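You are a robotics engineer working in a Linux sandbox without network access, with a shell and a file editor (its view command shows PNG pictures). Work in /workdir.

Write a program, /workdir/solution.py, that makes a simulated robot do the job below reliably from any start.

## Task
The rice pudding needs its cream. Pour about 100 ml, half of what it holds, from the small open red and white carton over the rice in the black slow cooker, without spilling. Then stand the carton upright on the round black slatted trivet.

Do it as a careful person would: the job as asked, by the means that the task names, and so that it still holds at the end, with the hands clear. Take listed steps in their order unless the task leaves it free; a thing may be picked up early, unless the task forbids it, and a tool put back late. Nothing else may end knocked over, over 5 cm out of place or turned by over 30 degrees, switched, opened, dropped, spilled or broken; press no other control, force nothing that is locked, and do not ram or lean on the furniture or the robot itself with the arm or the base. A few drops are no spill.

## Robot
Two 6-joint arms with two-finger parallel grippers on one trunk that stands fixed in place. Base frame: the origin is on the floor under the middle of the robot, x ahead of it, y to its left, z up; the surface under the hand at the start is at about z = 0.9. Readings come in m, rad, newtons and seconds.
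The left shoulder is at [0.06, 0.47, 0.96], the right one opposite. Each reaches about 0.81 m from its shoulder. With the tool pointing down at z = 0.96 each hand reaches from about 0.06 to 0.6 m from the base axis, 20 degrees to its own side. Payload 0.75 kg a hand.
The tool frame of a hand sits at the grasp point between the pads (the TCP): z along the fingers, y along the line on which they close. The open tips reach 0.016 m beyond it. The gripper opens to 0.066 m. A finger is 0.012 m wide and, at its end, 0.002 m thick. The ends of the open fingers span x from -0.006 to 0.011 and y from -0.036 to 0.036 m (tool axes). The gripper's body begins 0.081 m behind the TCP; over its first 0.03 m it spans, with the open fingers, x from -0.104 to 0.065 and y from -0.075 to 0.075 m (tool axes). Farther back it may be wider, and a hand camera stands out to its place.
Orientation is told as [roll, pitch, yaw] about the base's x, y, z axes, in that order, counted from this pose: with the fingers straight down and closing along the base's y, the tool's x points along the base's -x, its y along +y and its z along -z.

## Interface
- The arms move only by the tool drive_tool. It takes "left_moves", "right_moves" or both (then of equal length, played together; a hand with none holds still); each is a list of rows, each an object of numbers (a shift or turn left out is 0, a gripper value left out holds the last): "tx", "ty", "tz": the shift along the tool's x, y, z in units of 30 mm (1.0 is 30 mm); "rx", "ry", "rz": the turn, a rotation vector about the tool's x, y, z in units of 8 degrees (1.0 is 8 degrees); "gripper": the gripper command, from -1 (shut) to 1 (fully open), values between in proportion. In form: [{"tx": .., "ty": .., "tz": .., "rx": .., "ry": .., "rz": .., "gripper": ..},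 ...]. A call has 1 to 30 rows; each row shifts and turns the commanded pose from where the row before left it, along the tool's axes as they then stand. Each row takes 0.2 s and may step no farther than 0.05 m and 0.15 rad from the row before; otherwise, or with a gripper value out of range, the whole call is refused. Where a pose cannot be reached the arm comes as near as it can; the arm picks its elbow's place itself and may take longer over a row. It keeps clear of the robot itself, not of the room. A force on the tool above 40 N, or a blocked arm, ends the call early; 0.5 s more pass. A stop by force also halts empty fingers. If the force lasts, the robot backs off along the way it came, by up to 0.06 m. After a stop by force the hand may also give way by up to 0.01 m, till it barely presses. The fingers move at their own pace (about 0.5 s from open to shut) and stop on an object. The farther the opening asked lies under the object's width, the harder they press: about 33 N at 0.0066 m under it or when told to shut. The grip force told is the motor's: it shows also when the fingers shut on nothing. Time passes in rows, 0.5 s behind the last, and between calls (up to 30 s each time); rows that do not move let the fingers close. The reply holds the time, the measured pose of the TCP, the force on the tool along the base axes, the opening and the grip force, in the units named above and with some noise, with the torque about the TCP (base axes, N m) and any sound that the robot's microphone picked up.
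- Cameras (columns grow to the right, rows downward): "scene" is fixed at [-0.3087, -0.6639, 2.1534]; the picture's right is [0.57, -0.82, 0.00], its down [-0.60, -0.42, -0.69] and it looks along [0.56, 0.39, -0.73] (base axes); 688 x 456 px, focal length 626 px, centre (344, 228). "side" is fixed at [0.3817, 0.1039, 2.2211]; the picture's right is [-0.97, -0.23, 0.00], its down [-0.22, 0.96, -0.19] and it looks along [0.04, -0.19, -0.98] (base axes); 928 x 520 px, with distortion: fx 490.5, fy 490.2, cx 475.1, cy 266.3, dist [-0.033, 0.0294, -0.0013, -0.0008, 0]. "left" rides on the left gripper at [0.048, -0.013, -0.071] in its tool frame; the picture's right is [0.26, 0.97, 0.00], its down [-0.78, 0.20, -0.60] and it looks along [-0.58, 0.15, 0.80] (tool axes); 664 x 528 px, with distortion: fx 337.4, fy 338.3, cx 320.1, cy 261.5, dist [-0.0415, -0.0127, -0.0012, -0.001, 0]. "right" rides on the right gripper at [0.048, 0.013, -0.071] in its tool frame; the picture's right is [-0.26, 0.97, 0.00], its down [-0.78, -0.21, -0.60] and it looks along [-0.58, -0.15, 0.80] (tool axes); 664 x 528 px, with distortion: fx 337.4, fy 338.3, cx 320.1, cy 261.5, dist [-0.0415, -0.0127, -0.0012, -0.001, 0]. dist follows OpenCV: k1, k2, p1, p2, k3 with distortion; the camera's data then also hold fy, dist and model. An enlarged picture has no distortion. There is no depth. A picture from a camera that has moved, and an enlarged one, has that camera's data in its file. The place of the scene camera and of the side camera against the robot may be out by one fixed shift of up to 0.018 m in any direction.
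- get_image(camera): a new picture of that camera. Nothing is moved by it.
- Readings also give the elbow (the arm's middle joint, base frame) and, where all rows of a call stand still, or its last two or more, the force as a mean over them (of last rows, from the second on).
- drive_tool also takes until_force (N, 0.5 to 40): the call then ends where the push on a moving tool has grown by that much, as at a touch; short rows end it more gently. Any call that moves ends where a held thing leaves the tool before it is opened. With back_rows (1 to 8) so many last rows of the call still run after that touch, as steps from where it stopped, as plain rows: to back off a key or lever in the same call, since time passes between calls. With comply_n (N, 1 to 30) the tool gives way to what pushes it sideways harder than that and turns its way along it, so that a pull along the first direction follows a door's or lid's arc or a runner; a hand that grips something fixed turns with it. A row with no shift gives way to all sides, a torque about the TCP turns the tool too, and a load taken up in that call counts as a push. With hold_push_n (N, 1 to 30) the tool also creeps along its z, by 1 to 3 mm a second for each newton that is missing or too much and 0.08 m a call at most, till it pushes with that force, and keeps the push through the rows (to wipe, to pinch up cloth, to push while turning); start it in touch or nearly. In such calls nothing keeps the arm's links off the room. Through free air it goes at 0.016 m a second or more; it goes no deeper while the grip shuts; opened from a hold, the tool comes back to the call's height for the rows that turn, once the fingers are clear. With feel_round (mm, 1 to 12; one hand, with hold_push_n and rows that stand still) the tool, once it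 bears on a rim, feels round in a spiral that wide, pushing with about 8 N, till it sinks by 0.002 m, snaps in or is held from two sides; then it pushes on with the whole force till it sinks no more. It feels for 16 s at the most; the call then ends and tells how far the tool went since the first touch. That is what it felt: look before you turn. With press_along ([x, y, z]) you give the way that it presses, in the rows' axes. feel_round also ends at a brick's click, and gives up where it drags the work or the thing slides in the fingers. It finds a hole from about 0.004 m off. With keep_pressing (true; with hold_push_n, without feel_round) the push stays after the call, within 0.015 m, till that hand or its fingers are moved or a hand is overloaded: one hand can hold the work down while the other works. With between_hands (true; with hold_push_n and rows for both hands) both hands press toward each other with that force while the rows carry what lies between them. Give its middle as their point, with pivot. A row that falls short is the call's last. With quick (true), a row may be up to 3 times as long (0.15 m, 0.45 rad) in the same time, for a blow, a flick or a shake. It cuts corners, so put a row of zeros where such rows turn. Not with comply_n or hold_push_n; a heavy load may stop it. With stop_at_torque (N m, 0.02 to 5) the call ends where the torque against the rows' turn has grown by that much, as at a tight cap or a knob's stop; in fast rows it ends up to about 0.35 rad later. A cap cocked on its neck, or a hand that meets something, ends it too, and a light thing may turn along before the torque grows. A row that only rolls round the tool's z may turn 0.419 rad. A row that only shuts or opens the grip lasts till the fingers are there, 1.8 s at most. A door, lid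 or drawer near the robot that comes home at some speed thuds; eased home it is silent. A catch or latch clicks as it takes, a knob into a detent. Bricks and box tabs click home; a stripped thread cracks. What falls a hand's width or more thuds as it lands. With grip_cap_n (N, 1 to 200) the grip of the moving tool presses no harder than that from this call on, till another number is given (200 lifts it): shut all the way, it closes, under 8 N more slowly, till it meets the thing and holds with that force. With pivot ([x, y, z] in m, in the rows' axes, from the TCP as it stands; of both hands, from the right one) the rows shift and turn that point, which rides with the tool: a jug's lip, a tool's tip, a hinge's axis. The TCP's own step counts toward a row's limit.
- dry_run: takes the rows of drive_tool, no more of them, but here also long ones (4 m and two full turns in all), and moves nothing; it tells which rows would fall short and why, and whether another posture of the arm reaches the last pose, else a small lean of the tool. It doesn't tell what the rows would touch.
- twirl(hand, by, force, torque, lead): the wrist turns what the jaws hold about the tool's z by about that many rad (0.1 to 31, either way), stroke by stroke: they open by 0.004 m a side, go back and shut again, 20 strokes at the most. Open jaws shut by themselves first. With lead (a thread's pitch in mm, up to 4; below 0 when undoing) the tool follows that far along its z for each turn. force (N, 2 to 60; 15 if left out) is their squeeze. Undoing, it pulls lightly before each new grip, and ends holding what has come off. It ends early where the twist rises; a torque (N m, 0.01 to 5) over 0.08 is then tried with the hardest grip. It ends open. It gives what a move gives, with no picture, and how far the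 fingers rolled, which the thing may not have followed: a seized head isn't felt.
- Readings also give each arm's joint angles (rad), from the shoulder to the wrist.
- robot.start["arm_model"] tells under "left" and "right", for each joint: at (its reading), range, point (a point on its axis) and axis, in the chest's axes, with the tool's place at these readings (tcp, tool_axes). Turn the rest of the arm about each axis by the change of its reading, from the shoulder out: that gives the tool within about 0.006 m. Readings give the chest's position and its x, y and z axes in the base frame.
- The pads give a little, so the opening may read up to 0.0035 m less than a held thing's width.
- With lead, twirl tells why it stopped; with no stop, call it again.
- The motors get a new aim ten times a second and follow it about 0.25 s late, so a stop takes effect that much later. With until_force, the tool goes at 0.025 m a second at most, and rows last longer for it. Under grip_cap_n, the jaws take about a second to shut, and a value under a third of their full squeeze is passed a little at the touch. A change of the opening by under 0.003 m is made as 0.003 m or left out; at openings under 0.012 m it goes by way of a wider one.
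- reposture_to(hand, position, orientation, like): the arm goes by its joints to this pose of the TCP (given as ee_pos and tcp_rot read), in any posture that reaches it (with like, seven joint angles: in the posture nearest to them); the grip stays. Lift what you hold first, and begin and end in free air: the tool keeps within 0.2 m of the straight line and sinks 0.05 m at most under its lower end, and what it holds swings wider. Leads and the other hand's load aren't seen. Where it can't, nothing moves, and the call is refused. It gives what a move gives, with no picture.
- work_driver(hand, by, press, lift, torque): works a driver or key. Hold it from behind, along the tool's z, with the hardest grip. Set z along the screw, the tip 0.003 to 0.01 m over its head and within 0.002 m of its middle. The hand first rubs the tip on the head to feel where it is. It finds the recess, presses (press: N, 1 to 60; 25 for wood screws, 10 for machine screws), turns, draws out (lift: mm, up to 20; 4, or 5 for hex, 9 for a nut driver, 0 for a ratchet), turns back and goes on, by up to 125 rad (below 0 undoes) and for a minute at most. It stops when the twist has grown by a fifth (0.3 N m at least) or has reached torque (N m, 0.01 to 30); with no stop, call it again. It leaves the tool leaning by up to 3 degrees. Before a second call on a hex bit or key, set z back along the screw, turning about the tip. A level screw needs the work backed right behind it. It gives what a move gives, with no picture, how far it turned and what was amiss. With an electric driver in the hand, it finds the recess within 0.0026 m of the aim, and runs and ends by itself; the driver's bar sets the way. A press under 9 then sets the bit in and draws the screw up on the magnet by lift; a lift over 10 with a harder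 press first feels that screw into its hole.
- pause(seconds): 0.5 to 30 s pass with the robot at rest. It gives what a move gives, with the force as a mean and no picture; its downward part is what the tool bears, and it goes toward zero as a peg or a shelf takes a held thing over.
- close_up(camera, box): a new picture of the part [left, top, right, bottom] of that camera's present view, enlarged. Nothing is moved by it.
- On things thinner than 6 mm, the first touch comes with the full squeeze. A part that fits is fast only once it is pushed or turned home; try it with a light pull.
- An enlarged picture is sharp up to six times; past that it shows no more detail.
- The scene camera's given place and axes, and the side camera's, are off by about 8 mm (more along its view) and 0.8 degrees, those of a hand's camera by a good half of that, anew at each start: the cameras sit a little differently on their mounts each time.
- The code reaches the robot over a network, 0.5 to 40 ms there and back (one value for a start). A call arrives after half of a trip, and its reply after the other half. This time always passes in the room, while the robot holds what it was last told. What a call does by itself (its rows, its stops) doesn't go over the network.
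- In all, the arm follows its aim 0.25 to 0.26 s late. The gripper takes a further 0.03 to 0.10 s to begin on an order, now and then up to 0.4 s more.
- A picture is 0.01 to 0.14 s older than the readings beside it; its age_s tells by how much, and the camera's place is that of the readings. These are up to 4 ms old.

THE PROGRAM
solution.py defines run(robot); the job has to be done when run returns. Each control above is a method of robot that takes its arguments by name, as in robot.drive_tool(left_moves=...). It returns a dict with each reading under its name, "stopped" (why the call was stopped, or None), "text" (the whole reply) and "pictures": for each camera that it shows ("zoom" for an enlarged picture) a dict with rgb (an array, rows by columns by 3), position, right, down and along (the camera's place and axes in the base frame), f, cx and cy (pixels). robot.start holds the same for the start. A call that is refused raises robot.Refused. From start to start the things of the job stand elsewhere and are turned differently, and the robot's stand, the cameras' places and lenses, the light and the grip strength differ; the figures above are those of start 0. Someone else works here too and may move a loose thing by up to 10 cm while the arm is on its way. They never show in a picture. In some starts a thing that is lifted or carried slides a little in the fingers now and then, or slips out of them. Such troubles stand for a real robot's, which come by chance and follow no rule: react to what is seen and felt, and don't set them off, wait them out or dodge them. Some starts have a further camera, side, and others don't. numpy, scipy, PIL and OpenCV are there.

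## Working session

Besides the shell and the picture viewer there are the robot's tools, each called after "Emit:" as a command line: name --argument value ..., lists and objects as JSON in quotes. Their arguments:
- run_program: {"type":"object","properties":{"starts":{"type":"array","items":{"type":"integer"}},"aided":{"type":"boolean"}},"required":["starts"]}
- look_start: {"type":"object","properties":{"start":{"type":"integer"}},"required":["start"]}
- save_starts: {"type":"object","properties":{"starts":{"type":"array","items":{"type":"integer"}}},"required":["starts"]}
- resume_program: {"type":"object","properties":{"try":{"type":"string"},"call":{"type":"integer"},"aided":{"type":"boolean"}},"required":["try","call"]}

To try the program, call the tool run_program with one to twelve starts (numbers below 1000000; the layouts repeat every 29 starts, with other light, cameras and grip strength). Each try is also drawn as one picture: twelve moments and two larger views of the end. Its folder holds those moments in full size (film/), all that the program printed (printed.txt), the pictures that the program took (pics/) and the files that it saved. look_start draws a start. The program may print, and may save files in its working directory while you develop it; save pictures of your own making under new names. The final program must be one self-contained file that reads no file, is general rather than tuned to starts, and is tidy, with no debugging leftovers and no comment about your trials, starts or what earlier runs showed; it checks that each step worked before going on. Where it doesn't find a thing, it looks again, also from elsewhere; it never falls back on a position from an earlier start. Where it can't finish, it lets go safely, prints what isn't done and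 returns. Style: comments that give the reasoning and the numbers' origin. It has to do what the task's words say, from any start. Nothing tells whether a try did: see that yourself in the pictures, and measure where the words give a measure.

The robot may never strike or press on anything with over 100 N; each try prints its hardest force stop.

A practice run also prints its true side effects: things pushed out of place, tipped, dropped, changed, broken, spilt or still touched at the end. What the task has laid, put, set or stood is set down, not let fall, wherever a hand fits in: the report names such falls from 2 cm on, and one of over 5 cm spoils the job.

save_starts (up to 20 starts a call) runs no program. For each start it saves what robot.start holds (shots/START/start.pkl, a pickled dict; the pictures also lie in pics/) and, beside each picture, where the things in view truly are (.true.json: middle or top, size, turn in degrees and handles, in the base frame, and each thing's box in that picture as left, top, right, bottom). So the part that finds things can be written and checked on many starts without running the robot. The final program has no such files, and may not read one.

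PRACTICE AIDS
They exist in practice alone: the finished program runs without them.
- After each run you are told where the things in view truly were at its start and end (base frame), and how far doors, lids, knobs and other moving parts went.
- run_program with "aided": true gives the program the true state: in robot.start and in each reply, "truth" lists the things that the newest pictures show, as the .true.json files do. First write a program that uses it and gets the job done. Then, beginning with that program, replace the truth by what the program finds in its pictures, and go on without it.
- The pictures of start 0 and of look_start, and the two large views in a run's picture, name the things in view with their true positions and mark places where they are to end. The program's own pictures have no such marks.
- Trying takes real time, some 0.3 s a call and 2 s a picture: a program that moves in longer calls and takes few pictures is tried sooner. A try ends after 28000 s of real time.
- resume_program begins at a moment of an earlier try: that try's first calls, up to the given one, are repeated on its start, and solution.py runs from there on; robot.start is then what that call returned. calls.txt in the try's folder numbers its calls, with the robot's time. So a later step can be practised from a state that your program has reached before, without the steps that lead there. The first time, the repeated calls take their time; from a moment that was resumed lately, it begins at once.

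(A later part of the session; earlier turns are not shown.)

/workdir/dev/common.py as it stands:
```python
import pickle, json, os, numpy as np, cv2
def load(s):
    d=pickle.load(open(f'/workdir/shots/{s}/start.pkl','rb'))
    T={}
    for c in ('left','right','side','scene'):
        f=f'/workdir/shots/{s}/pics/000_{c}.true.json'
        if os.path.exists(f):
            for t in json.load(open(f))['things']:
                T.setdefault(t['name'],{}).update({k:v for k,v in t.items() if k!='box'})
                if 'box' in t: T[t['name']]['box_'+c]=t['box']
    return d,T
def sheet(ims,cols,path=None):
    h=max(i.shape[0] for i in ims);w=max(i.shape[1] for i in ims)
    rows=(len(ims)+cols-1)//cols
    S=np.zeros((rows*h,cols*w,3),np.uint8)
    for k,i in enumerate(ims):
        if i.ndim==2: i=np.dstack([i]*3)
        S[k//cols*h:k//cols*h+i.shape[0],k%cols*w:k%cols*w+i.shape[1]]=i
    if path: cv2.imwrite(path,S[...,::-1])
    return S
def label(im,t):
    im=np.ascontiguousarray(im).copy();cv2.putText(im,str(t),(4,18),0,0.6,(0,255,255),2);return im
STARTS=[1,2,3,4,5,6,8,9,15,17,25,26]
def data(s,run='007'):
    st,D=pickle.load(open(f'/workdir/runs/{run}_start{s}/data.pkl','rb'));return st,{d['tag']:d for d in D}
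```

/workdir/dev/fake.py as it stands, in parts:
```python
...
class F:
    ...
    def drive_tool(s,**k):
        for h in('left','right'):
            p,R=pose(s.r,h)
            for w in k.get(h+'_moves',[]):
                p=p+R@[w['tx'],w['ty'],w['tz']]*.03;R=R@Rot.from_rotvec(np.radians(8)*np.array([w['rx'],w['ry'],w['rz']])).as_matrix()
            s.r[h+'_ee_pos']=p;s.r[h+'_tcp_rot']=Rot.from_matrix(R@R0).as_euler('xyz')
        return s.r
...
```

```bash
mkdir -p /workdir/dev/parts && cd /workdir/dev/parts && cat > 0_head.py <<'E'
"""Pour half of the cream carton over the rice in the slow cooker, then stand it on the trivet.

Only the right arm reaches the cooker and only the left arm is sure to reach the trivet, so the
right hand pours and stands the carton on the counter between them, and the left hand takes it on.

Lengths are in m and angles in degrees unless they are joint angles (rad). Poses are 4 x 4 matrices
in the base frame. The sizes of things and fingers were measured in the hand cameras' pictures.
"""
import cv2
import numpy as np
from scipy.optimize import least_squares
from scipy.spatial.transform import Rotation

UP = np.array([0.0, 0.0, 1.0])
COUNTER = 0.9

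# The carton's frame stands at the middle of its foot. Its walls bulge, and folded flaps on
# the two y faces make the flat top a little oblong. The spout is in the middle of the top.
BODY, BULGE, TOP, TOP_HALF = 0.0265, 0.002, 0.1205, np.array([0.0269, 0.0284, 0.0])
SPOUT_RADIUS, SPOUT_TOP = 0.0102, 0.133

RICE_RADIUS, RICE_LEVEL = 0.067, 0.945
TRIVET_RADIUS, TRIVET_RIM, TRIVET_TOP, SLAT_PITCH = 0.09, 0.0085, 0.918, 0.0205

# Straight edges of a finger in tool axes, y counted outward from its pad: the tip, the three
# long edges that leave it, and two sides of the window in its inner face.
FINGER_EDGES = np.array([
    [[0.0096, 0.0000, 0.0150], [-0.0005, 0.0000, 0.0151]],
    [[-0.0005, 0.0000, 0.0151], [-0.0232, 0.0062, -0.0491]],
    [[0.0090, -0.0009, 0.0193], [0.0190, 0.0221, -0.0320]],
    [[0.0096, 0.0000, 0.0150], [0.0194, 0.0056, -0.0372]],
    [[0.0033, 0.0018, -0.0034], [-0.0145, 0.0068, -0.0523]],
    [[0.0033, 0.0018, -0.0034], [0.0106, 0.0059, -0.0415]]])


class Trouble(Exception):
    """A step did not work."""


# ---------------------------------------------------------------------------------- geometry

def turn(vector):
    return Rotation.from_rotvec(vector).as_matrix()


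def turn_vector(matrix):
    return Rotation.from_matrix(matrix[:3, :3]).as_rotvec()


def unit(v):
    return v / np.linalg.norm(v, axis=-1, keepdims=True)


def frame(position=(0, 0, 0), axes=np.eye(3)):
    pose = np.eye(4)
    pose[:3, :3], pose[:3, 3] = axes, position
    return pose


def upright(position, yaw=0.0):
    return frame(position, turn(UP * np.radians(yaw)))


def heading(direction):
    return np.degrees(np.arctan2(direction[1], direction[0]))


def tilt(pose):
    return np.degrees(np.arccos(np.clip(pose[2, 2], -1, 1)))


def apart(a, b):
    """Horizontal distance."""
    return np.linalg.norm((np.asarray(a) - b)[..., :2], axis=-1)


def carried(pose, points):
    return points @ pose[:3, :3].T + pose[:3, 3]


def hand(position, azimuth, pitch, roll=0.0):
    """Tool pose with the camera on top: fingers toward azimuth, pitched down, rolled to the left."""
    level = np.array([[0.0, 0, 1], [0, -1, 0], [1, 0, 0]])
    return frame(position, Rotation.from_euler("ZYX", [azimuth, pitch, -roll], degrees=True).as_matrix() @ level)


def grid(*axes):
    return np.stack(np.meshgrid(*axes, indexing="ij"), -1).reshape(-1, len(axes))


def ring(radius, z, n):
    """Points and tangents of a level circle."""
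    a = np.arange(n) * 2 * np.pi / n
    return np.c_[radius * np.cos(a), radius * np.sin(a), np.full(n, z)], np.c_[-np.sin(a), np.cos(a), np.zeros(n)]


def segment(a, b, n):
    """Points and tangents of a straight edge, short of its corners."""
    return a + np.outer(np.linspace(0.1, 0.9, n), b - a), np.tile(unit(b - a), (n, 1))


def joined(edges):
    return [np.vstack(part) for part in zip(*edges)]


E
cat > 1_vision.py <<'E'
# ------------------------------------------------------------------------------------ vision

class View:
    """A picture and its camera, whose given pose is put right by `correction`."""

    def __init__(self, picture, correction=np.eye(4)):
        self.rgb = picture["rgb"].astype(np.float32)
        self.eye = carried(correction, np.array(picture["position"]))
        self.axes = correction[:3, :3] @ np.c_[picture["right"], picture["down"], picture["along"]]
        self.focal = np.array([picture["f"], picture.get("fy", picture["f"])])
        self.centre = np.array([picture["cx"], picture["cy"]])
        self.dist = picture.get("dist", np.zeros(5))
        self.slopes = {}

    def project(self, points):
        d = (points - self.eye) @ self.axes
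        z = np.maximum(d[..., 2], 1e-3)
        x, y = d[..., 0] / z, d[..., 1] / z
        k1, k2, p1, p2, _ = self.dist
        r2 = np.minimum(x * x + y * y, 2.0)  # the lens formula folds back far outside the picture
        k = 1 + k1 * r2 + k2 * r2 * r2
        return self.centre + self.focal * np.stack([x * k + 2 * p1 * x * y + p2 * (r2 + 2 * x * x),
                                                    y * k + 2 * p2 * x * y + p1 * (r2 + 2 * y * y)], -1)

    def sees(self, points):
        uv = self.project(points)
        return (uv > 0).all(-1) & (uv < self.rgb.shape[1::-1]).all(-1)

    def pixels_per_m(self, point):
        return self.focal[0] / max((point - self.eye) @ self.axes[:, 2], 0.02)

    def sample(self, image, points):
        """Values of `image` at an array of points (n, m, 3); 0 outside the picture."""
        uv = np.clip(self.project(points), -1e4, 1e4).astype(np.float32)
        return np.concatenate([cv2.remap(image, uv[i:i + 30000], None, cv2.INTER_LINEAR)
                               for i in range(0, len(uv), 30000)])

    def steps(self, points, tangents, blur):
        """The step of each colour across edges, toward the right of their tangents.

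        The square root of the brightness lets edges in shadow count, too. blur is in pixels.
        """
        blur = round(max(blur, 1.0), 1)
        if blur not in self.slopes:
            soft = cv2.GaussianBlur(np.sqrt(self.rgb / 255), (0, 0), blur)
            self.slopes[blur] = [cv2.Sobel(soft, -1, *d) * (blur * 2.5 / 8) for d in ((1, 0), (0, 1))]
        along = unit(self.project(points + 1e-4 * tangents) - self.project(points) + 1e-12)
        du, dv = (self.sample(slope, points) for slope in self.slopes[blur])
        return dv * along[..., :1] - du * along[..., 1:]

    def plan(self, around, reach, cell):
        """The picture laid on the level plane through `around`: points and their colours."""
        steps = np.arange(-reach, reach + 1e-6, cell)
        points = (around + grid(steps, steps, [0])).reshape(len(steps), len(steps), 3)
        return points, self.sample(self.rgb, points)


def climb(score, x, spread, rounds=8, tries=300):
    """Maximise a score of many guesses at once, by drawing anew round the best eighth."""
    rng = np.random.default_rng(0)
    root = np.diag(spread)
    for _ in range(rounds):
        guesses = x + rng.standard_normal((tries, len(x))) @ root.T
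        best = guesses[np.argsort(score(guesses))[-tries // 8:]]
        scatter = (best - x).T @ (best - x) / len(best)
        x, root = best.mean(0), np.linalg.cholesky(0.8 * scatter + 0.2 * root @ root.T)
    return x, score(x[None])[0]


def support(steps, half):
    """Mean support of edge points, 0 to 1. It saturates, so no one strong edge can pull a fit."""
    steps = np.maximum(steps, 0)
    return (steps / (steps + half)).mean(-1)


def disc_mean(image, inner, outer):
    n = int(np.ceil(outer))
    r = np.hypot(*np.mgrid[-n:n + 1, -n:n + 1])
    kernel = ((r >= inner) & (r <= outer)).astype(np.float32)
    return cv2.filter2D(image.astype(np.float32), -1, kernel / kernel.sum(), borderType=cv2.BORDER_CONSTANT)


def best_of(points, scores):
    i = np.unravel_index(scores.argmax(), scores.shape)
    return points[i], scores[i]


def fit_fingers(views, opening):
    """How far a hand camera sits off its given place, from views (tool frame) of the open fingers."""
    points, tangents = joined([segment(*(edge + [0, opening / 2, 0]) * [1, side, 1], 10)
                               for side in (1, -1) for edge in FINGER_EDGES])

    def score(shifts, blur):
        return np.mean([support(np.linalg.norm(view.steps(points - shifts[:, None], tangents, blur), axis=2), 0.03)
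                        for view in views], 0)

    # The mount is off by about 4 mm each way; three times that is searched.
    shifts = grid(*[np.arange(-0.012, 0.0121, 0.001)] * 3)
    shift = shifts[score(shifts, 3.0).argmax()]
    return climb(lambda s: score(s, 1.2), shift, [0.001] * 3, rounds=5)


def carton_edges(eye):
    """The carton's edges as seen from `eye` (its frame): points, tangents, and how many of the
    first of them are outline, with the carton on their right."""
    z = np.linspace(0.008, 0.105, 14)
    flange = ring(0.016, TOP + 0.002, 20)
    near = flange[0][:, :2] @ eye[:2] > 0
    outline, walls = [], []
    inner = [ring(SPOUT_RADIUS, SPOUT_TOP, 14), (flange[0][near], flange[1][near])]
    for k in range(4):
        out, along, _ = turn(UP * k * np.pi / 2).T
        left, middle, right = ((out + u * along) * TOP_HALF + UP * TOP for u in (1, 0, -1))
        if eye @ out < BODY:
            outline.append(segment(left, right, 10))
        else:
            outline.append(segment((out + along) * BODY, (out - along) * BODY, 10))
            inner.append(segment(left, right, 10))
            if k % 2:  # the flap: a triangle that hangs 25 mm down the wall
                inner += [segment(0.9 * end + 0.1 * middle, middle - 0.025 * UP, 5) for end in (left, right)]
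        for u in np.linspace(-1, 1, 7):
            belly = BULGE * (1 - u * u) * np.sin(np.pi * z / TOP)
            walls.append((out + u * along) * BODY + np.outer(belly, out) + np.outer(z, UP))
    walls = np.array(walls)
    bearing = (walls - eye) @ np.cross(UP, eye) / ((eye - walls)[..., :2] @ eye[:2])
    for outermost, way in ((bearing.argmax(0), -UP), (bearing.argmin(0), UP)):
        outline.append((walls[outermost, np.arange(len(z))], np.tile(way, (len(z), 1))))
    return *joined(outline + inner), sum(len(points) for points, _ in outline)


def fit_carton(view, guess, slack=0.012, lean=(0.06, 0.06, 0.15)):
    """The carton's pose from its edges, and their support. slack and lean (rad) tell how far off
    the guess may be. Red and white are both bright in the red channel, so that gives the outline."""
    middle = UP * TOP * 0.7
    centre, axes = carried(guess, middle), guess[:3, :3]
    sight = unit(centre - view.eye)
    stretch = np.eye(3) + np.outer(sight, sight)  # depth is less sure than the other two ways
    x = np.zeros(6)

    def pose():
        turned = axes @ turn(x[3:])
        return frame(centre + stretch @ x[:3] - turned @ middle, turned)

    for blur, share in ((slack / 3, 1.0), (0.0015, 0.3), (0.0005, 0.1)):
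        points, tangents, n = carton_edges(carried(np.linalg.inv(pose()), view.eye))

        def score(guesses):
            turned = (axes @ turn(guesses[:, 3:])).transpose(0, 2, 1)
            placed = (centre + guesses[:, :3] @ stretch)[:, None] + (points - middle) @ turned
            steps = view.steps(placed, tangents @ turned, blur * view.pixels_per_m(centre))
            doubt = 0.003 * ((guesses[:, 3:5] / lean[:2]) ** 2).sum(1)
            return support(np.c_[steps[:, :n, 0], np.abs(steps[:, n:]).max(2)], 0.15) - doubt

        x, quality = climb(score, x, share * np.r_[[slack] * 3, lean])
    return pose(), quality


def carton_colours(view, feet):
    """For each foot, 0 to 1: would a carton there be red and white, with dark counter beside it?"""
    inside = np.vstack([grid([-0.015, 0.015], [-0.015, 0.015], np.linspace(0.005, TOP, 10)), ring(0.022, TOP, 16)[0]])
    r, g, b = np.moveaxis(view.sample(view.rgb, feet[:, None] + inside), -1, 0)
    red = (r > 70) & (r - g > 0.25 * r) & (r - g > 4 * (g - b))  # the last term shuts out wood
    white = (r > 70) & (np.minimum(g, b) > 0.65 * r)
    offsets = grid([-0.052, 0.052], np.linspace(0, TOP, 6))
    beside = feet[:, None] + offsets[:, :1] * unit(np.cross(UP, feet - view.eye))[:, None] + offsets[:, 1:] * UP
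    dark = view.sample(view.rgb, beside)[..., 0] < 0.6 * np.median(r, 1)[:, None]
    both = np.minimum(red.mean(1) / 0.15, 1) * np.minimum(white.mean(1) / 0.15, 1)
    return (red | white).mean(1) ** 2 * both * dark.mean(1)


def find_carton(view, around, reach):
    """The likeliest foot of the upright carton on the level of `around`, or None."""
    steps = np.arange(-reach, reach + 1e-6, 0.008)
    feet = around + grid(steps, steps, [0])
    foot, score = best_of(feet, carton_colours(view, feet))
    return foot if score > 0.5 else None


def find_rice(view, around, reach):
    """The middle of the rice, or None: a bright, grainy disc in a ring of black."""
    cell = 0.002
    points, rgb = view.plan(np.r_[around[:2], RICE_LEVEL], reach + 0.13, cell)
    light = np.sqrt(rgb.min(2) / 255)
    smooth = cv2.GaussianBlur(light, (0, 0), 2)
    rice = (smooth > 0.42) & (cv2.GaussianBlur(np.abs(light - smooth), (0, 0), 3) > 0.008)
    black = view.sees(points) & (rgb.max(2) < 70) & (rgb[..., 0] - rgb[..., 2] < 12)
    place, score = best_of(points, disc_mean(rice, 0, RICE_RADIUS / cell) * disc_mean(black, 0.075 / cell, 0.125 / cell))
    return place if score > 0.3 else None


def find_trivet(view, around, reach):
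    """The middle of the trivet's top, or None: a disc of stripes at the slats' pitch, any way round."""
    cell = 0.003
    points, rgb = view.plan(np.r_[around[:2], TRIVET_TOP], reach + TRIVET_RADIUS, cell)
    blue = np.log(rgb[..., 2] + 8)  # grey slats stand out best from brown wood in blue
    contrast = np.clip((blue - cv2.GaussianBlur(blue, (0, 0), 0.01 / cell)) / 0.15, -1, 1) * view.sees(points)
    power = np.zeros(blue.shape)
    for way in np.radians(np.arange(0, 180, 10)):
        phase = points[..., :2] @ [np.cos(way), np.sin(way)] * 2 * np.pi / SLAT_PITCH
        wave = [cv2.GaussianBlur(contrast * f(phase), (0, 0), 0.016 / cell) for f in (np.cos, np.sin)]
        power = np.maximum(power, disc_mean(np.hypot(*wave) ** 2, 0, 0.08 / cell))
    place, score = best_of(points, np.sqrt(power))
    if score < 0.28:  # whole, the slats give about 0.5; wood and the other things up to 0.23
        return None

    # The stripes give the middle only roughly where a part is hidden; the rim gives it exactly.
    outer, inner = ring(TRIVET_RADIUS, 0, 60), ring(TRIVET_RADIUS - TRIVET_RIM, 0, 60)
    rim, tangents = joined([(outer[0], -outer[1]), inner])
    x = np.zeros(2)
    for blur, spread in ((0.003, 0.015), (0.001, 0.002)):
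        def score_rim(shifts):
            middles = place + np.c_[shifts, np.zeros(len(shifts))]
            return support(view.steps(middles[:, None] + rim, tangents, blur * view.pixels_per_m(place))[..., 2], 0.03)

        x, _ = climb(score_rim, x, [spread] * 2)
    return place + np.r_[x, 0]


E
cat > 2_arm.py <<'E'
# -------------------------------------------------------------------------------------- arms

class Arm:
    """One arm, worked in true poses.

    The joints read a few degrees wrong, which puts the hand 1 to 2 cm and several degrees off.
    `offsets` (true less read angle) are learnt from sightings of the carton, which is known to
    stand upright. `lead` is added to the command to make up for what the soft joints lag.
    """

    JOINTS = [0, 1, 3, 4, 5, 6]  # of the seven that are listed, the third is fixed

    def __init__(self, robot, side):
        self.robot, self.side, self.reading = robot, side, robot.start
        model = robot.start["arm_model"][side]
        chest = frame(robot.start["chest position"], np.array(robot.start["chest axes"]).T)
        self.rest, self.limits, points, axes = (np.array(model[key])[self.JOINTS]
                                                for key in ("at", "range", "point", "axis"))
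        self.points, self.axes = carried(chest, points), unit(axes @ chest[:3, :3].T)
        self.tool = chest @ frame(model["tcp"], np.array(model["tool_axes"]).T)
        self.offsets, self.lead, self.camera_shift = np.zeros(6), np.zeros(6), np.zeros(3)
        self.goal, self.sent = self.joints(), self.read_pose()
        self.sightings, self.finger_views = [], []
        self.held = None  # the carton's pose in the tool frame
        self.note_fingers(robot.start["pictures"][side])

    def read(self, name):
        return self.reading[f"{self.side}_{name}"]

    def joints(self):
        return np.array(self.read("joint angles"))[self.JOINTS]

    def read_pose(self):
        return frame(self.read("ee_pos"), Rotation.from_euler("xyz", self.read("tcp_rot")).as_matrix() * [-1, 1, -1])

    def chain(self, angles):
        """The tool's pose and Jacobian at these joint angles."""
        moved, points, axes = np.eye(4), [], []
        for point, axis, rotation in zip(self.points, self.axes, turn(self.axes * (angles - self.rest)[:, None])):
            points.append(carried(moved, point))
            axes.append(moved[:3, :3] @ axis)
            moved = moved @ frame(point - rotation @ point, rotation)
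        pose = moved @ self.tool
        return pose, np.c_[np.cross(axes, pose[:3, 3] - points), axes].T

    def true_pose(self, readings):
        return self.chain(readings + self.offsets)[0]

    def pose(self):
        return self.true_pose(self.joints())

    def solve(self, pose, readings):
        """The joint readings, near the given ones, at which the tool truly has this pose."""
        for _ in range(100):
            now, jacobian = self.chain(readings + self.offsets)
            miss = np.r_[pose[:3, 3] - now[:3, 3], turn_vector(pose @ np.linalg.inv(now))]
            if np.linalg.norm(miss) < 1e-4:
                return readings
            step = np.linalg.solve(jacobian.T @ jacobian + 1e-4 * np.eye(6), jacobian.T @ miss)
            readings = np.clip(readings + step * min(1, 0.3 / np.abs(step).max()), *self.limits.T)
        raise Trouble(f"the {self.side} hand cannot reach {pose[:3, 3].round(2)}")

    def drive(self, path, **options):
        """Send a path of joint readings as rows, each a step in the axes of the pose before it."""
        for first in range(0, len(path), 30):
            rows, last = [], self.sent
            for readings in path[first:first + 30]:
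                pose = self.chain(readings + self.lead)[0]
                step = np.linalg.inv(last) @ pose
                numbers = np.r_[step[:3, 3] / 0.03, turn_vector(step) / np.radians(8)]
                rows.append(dict(zip(("tx", "ty", "tz", "rx", "ry", "rz"), numbers.tolist())))
                last = pose
            self.reading = self.robot.drive_tool(**{f"{self.side}_moves": rows}, **options)
            self.goal, self.sent = readings, last
            if self.reading["stopped"]:  # the robot then commands the pose that it stopped in
                self.goal, self.sent, self.lead = self.joints(), self.read_pose(), np.zeros(6)
                raise Trouble(f"the {self.side} arm stopped: {self.reading['stopped']}")

    def move(self, *poses, speed=0.15, spin=25.0):
        """Go straight through the poses, easing in and out, at no more than speed (m/s) and spin (deg/s)."""
        poses = [self.true_pose(self.goal), *poses]
        legs = [(b[:3, 3] - a[:3, 3], turn_vector(b @ np.linalg.inv(a))) for a, b in zip(poses, poses[1:])]
        times = np.cumsum([0] + [max(np.linalg.norm(shift) / speed, np.degrees(np.linalg.norm(rotation)) / spin, 0.01)
                                 for shift, rotation in legs])
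        path = [self.goal]
        for share in np.interp(eased(times[-1]) * times[-1], times, np.arange(len(times))):
            i = min(int(share), len(legs) - 1)
            shift, rotation = (part * (share - i) for part in legs[i])
            path.append(self.solve(frame(poses[i][:3, 3] + shift, turn(rotation) @ poses[i][:3, :3]), path[-1]))
        if np.abs(np.diff(path, axis=0)).max() > 0.5:
            raise Trouble(f"the {self.side} wrist would flip on its way")
        self.drive(path[1:])

    def swing(self, pose):
        """Go by the joints to a pose with the camera on top.

        That is half a turn of the last joint from its middle, so only just within its range. The
        seeds bend the wrist toward the robot's middle line, which takes some of the turn off it.
        """
        seed = {"right": [0.3, 0, 1.6, 0.8, 1.0, 2.2], "left": [1.2, 0, 1.6, -1.0, 1.2, -2.0]}[self.side]
        change = self.solve(pose, np.array(seed)) - self.goal
        # No row may exceed 0.05 m or 0.15 rad, at 0.2 s a row.
        rates = np.array([self.chain(self.goal + s * change)[1] @ change for s in np.linspace(0, 1, 9)])
        seconds = max(np.linalg.norm(rates[:, :3], axis=1).max() / 0.2, np.linalg.norm(rates[:, 3:], axis=1).max() / 0.65)
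        self.drive(self.goal + np.outer(eased(seconds), change))

    def allow_for_lag(self):
        """Let the next moves lead by what the joints now trail; at most by their friction's 0.06 rad."""
        self.lead = np.clip(self.lead + 0.8 * (self.goal - self.joints()), -0.06, 0.06)

    def grip(self, command, **options):
        self.reading = self.robot.drive_tool(**{f"{self.side}_moves": [{"gripper": command}] + [{}] * 3}, **options)

    def snap(self):
        """A picture, with the joint readings that belong to it."""
        picture = self.robot.get_image(camera=self.side)["pictures"][self.side]
        if self.held is None and len(self.finger_views) < 4:
            self.note_fingers(picture)
        return picture, self.joints()

    def view(self, shot):
        picture, readings = shot
        return View(picture, self.true_pose(readings) @ frame(self.camera_shift) @ np.linalg.inv(self.chain(readings)[0]))

    def note_fingers(self, picture):
        """Place the camera against the fingers: they clear the carton by only 4.5 mm a side."""
        self.finger_views.append(View(picture, np.linalg.inv(self.read_pose())))
        self.camera_shift, _ = fit_fingers(self.finger_views, self.read("grip_width"))

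    def learn_offsets(self, readings, carton, level):
        """Take in a sighting of the standing carton, and return its pose with the offsets improved.

        In every sighting it must stand upright on its level, and in the same place as in the one
        before. The robust loss lets the last rule go where somebody has moved it.
        """
        in_tool = np.linalg.inv(self.true_pose(readings)) @ carton
        self.sightings.append((readings, in_tool, level))
        likely = np.radians([1.0, 1.0, 1.0, 3.0, 2.0, 3.0])  # the wrist has the most play

        def misfit(offsets):
            poses = [self.chain(q + offsets)[0] @ seen for q, seen, _ in self.sightings]
            terms = [offsets / likely / 2]
            terms += [np.r_[pose[:2, 2] / 0.015, (pose[2, 3] - z) / 0.003] for pose, (_, _, z) in zip(poses, self.sightings)]
            terms += [np.r_[(carried(a, UP * TOP) - carried(b, UP * TOP))[:2] / 0.003,
                            np.sin(2 * turn_vector(a @ np.linalg.inv(b))[2]) / 0.06] for a, b in zip(poses, poses[1:])]
            return np.concatenate(terms)

        self.offsets = least_squares(misfit, self.offsets, loss="cauchy", x_scale=0.01).x
        return self.true_pose(readings) @ in_tool


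def eased(seconds):
    """Shares of a way for rows of 0.2 s, starting and ending softly. The fastest row is as fast
    as an even pace over `seconds` would be."""
    t = np.linspace(0, 1, max(int(np.ceil(1.3 * seconds / 0.2)), 3) + 1)
    pace = np.minimum(np.minimum(t[1:] + t[:-1], 2 - t[1:] - t[:-1]) / 0.44, 1)
    return np.cumsum(pace) / pace.sum()


E
cd ..; cat > tcal.py <<'E'
import sys,time;sys.path.insert(0,'/workdir/dev')
from common import *
exec(''.join(open(f'/workdir/dev/parts/{n}.py').read() for n in('0_head','1_vision','2_arm')))
np.set_printoptions(suppress=True,linewidth=170)
Mm,X=pickle.load(open('ba.pkl','rb'))
class F:
    def __init__(s,st):s.start=st
    def get_image(s,camera):return {'pictures':{camera:s.pic}}
for h in('right','left'):
  for s in STARTS:
    st,D=data(s);f=F(st);t0=time.time();a=Arm(f,h);e0=a.camera_shift-X[s,h][:3]
    if h+'_carton0' not in D:continue
    def shot(t):a.reading=D[t]['r'];f.pic=D[t]['pic'];return a.snap()
    C=np.array(D[h+'_carton0']['T']['heavy cream carton']['centre'])*[1,1,0]+[0,0,.9]
    for k in range(3):
        sh=shot(f'{h}_carton{k}');v=a.view(sh);ft=find_carton(v,C,.15);P,q=fit_carton(v,upright(ft));P=a.learn_offsets(sh[1],P,.9)
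    o=''
    for t in (('right_crock0','right_crock1','right_carton0') if h=='right' else('left_trivet0','left_trivet1')):
        v=a.view(shot(t));rice='crock' in t;T=np.array(D[t]['T']['stoneware crock' if rice else 'trivet']['centre'])
        p=(find_rice if rice else find_trivet)(v,T,.1);o+=f' {((p-T)[:2]*1000).round() if p is not None else None}'
    print(h,s,'cam',(e0*1000).round(1),((a.camera_shift-X[s,h][:3])*1000).round(1),'off',np.degrees(a.offsets).round(1),'carton',((P[:3,3]-C)*1000).round(),np.degrees(turn_vector(P)).round(1),o,round(time.time()-t0,1))
E
python3 tcal.py
```

```text
right 1 cam [-0.1 -0.  -0.3] [-1.1 -0.2 -1.4] off [ 0.  -0.3  0.9  2.9  1.1 -1.5] carton [-14.   5.  -1.] [ 0.2 -0.1  1.7]  [-14. -18.] [-8. -8.] [-17.  -7.] 5.4
right 2 cam [-0.1 -0.5 -0.2] [-1.  -0.4 -0.8] off [ 0.  -0.3  0.2 -3.1  0.2 -0. ] carton [ 1. -9. -0.] [-0.2 -0.2 -0.2]  [  2. -42.] [ 10. -36.] None 5.0
right 3 cam [ 0.4 -1.  -0.2] [-0.3 -0.9 -0.7] off [-0.  -0.   0.5 -1.8 -0.5  2.9] carton [ 5. -7. -0.] [ 0.  -0.2  0.1]  [ -8. -40.] [  2. -28.] [  6. -12.] 5.1
right 4 cam [-0.2 -0.7 -0.4] [-0.4 -0.8 -1.1] off [ 0.  -0.2  0.8 -4.2  1.5  2.2] carton [ -0. -13.  -1.] [ 0.  -0.2 -0.6]  [-12. -54.] [ -2. -42.] None 5.1
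right 5 cam [0.  0.4 0.5] [-0.4  0.1 -0. ] off [ 0.  -0.3  0.3 -1.   1.4  3.9] carton [-6. -5. -1.] [-0.4 -0.3  0.6]  [ -8. -34.] [  4. -26.] [ -8. -11.] 5.0
right 6 cam [-0.3  0.1 -0.1] [-1.3 -0.2 -0.8] off [-0.  -0.3  0.6 -1.2  0.7 -0.5] carton [-4. -3. -0.] [ 0.1 -0.2 -0. ]  [  0. -34.] [  8. -26.] [-0. -9.] 5.0
right 8 cam [0.1 0.5 0.8] [-0.3  0.3  0.6] off [-0.  -0.   0.2  0.5 -1.   2.6] carton [ 2. -1. -1.] [-0.3 -0.3  0.9]  [ -2. -20.] [  6. -18.] [ -3. -10.] 5.1
right 9 cam [ 0.2 -0.2 -0. ] [-0.3 -0.3 -0. ] off [ 0.  -0.1  0.6 -2.7 -0.5  1.5] carton [  6. -10.  -1.] [-0.1 -0.3  0.4]  [ -4. -46.] [  8. -36.] [  4. -16.] 5.2
right 15 cam [ 0.1 -0.   0.2] [-0.6 -0.  -1. ] off [-0.  -0.2  0.7 -0.4  2.3 -0.1] carton [-11.  -4.  -1.] [-0.1 -0.2  0.9]  [-16. -32.] [ -6. -22.] [-21. -99.] 5.1
right 17 cam [ 0.1  0.1 -0.2] [-0.2  0.4 -0.6] off [ 0.  -0.3  0.2  4.  -0.4 -0.7] carton [-11.   8.  -0.] [-0.2 -0.2  2.7]  [ 4. -6.] [6. 0.] [-16.   0.] 5.0
right 25 cam [-0.1 -0.   0. ] [-0.2 -0.5 -0.8] off [ 0.  -0.2  0.7 -4.9  1.7  0.9] carton [ -1. -15.  -1.] [-0.2 -0.2  0. ]  [-14. -56.] [  0. -44.] [ -0. -19.] 5.3
right 26 cam [-0.4  0.5  0.1] [-0.7  0.8 -0.8] off [-0.  -0.2  0.4  2.3  1.4 -2.1] carton [-13.   4.  -1.] [-0.1 -0.2  1.6]  [ -6. -14.] [  0. -10.] [-17.  -5.] 5.0
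left 1 cam [0.3 0.1 0.3] [ 0.8 -0.5 -0.1] off [-0.   0.4  0.5 -3.5  0.8  0.5] carton [ 6. 14. -1.] [-0.2  0.3  1.5]  [-2. 14.] [-1. 15.] 5.3
left 3 cam [-0.3  0.4 -0.9] [-0.2 -0.3 -1. ] off [-0.1  0.2  0.2  2.1 -0.9  0.5] carton [ 2. -2. -9.] [-0.3 -3.1 -1.5]  [-0. -0.] [-0.  0.] 5.2
left 4 cam [0.5 0.5 0.5] [-0.1  1.2  0. ] off [-0.   0.2  0.1 -0.5  0.3  2.6] carton [ 1.  4. -1.] [-0.   0.2  0.2]  [-3.  3.] [-2.  4.] 5.0
left 5 cam [ 0.2 -0.1  0.4] [-0.8  1.3 -0.8] off [ 0.   0.3  0.4 -0.9  2.   3.9] carton [-3.  6. -1.] [-0.1  0.2  0.3]  [-6.  8.] [-4.  7.] 4.9
left 8 cam [ 0.3  0.5 -0.2] [-1.4  1.3 -0.7] off [ 0.   0.1  0.3  0.9  1.2 -1. ] carton [-5.  1. -1.] [-0.2 -0.  -0.1]  [-5.  1.] [-4.  2.] 5.0
left 9 cam [-0.1  0.4  0.1] [ 0.3  0.6 -0.3] off [-0.  -0.6  0.2  3.5  1.4 -5.2] carton [-13.  -6.   0.] [-0.1 -0.2 -0.5]  [-12.  -7.] [-11.  -5.] 5.0
left 15 cam [-0.2 -0.4 -0.1] [-1.2 -1.4 -0.9] off [-0.   0.2  0.3 -1.6  2.2  0.9] carton [ 1. 11. -1.] [-0.1  0.1  1.1]  [-5. 11.] [-2. 12.] 5.1
left 17 cam [ 0.5  0.7 -0.2] [-0.9  0.2 -1.7] off [-0.   0.   0.1  4.4  1.8  0.8] carton [-20.  -9.  -1.] [-0.  0.  0.]  [-16.  -8.] [-16.  -8.] 5.3
left 25 cam [-0.5  0.5 -0.9] [-1.4  0.6 -1.5] off [-0.  -0.6  0.2  4.   1.  -0.5] carton [-14.  -4.  -0.] [-0.2 -0.2 -0.2]  [-14.  -5.] [-12.  -3.] 5.0
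```

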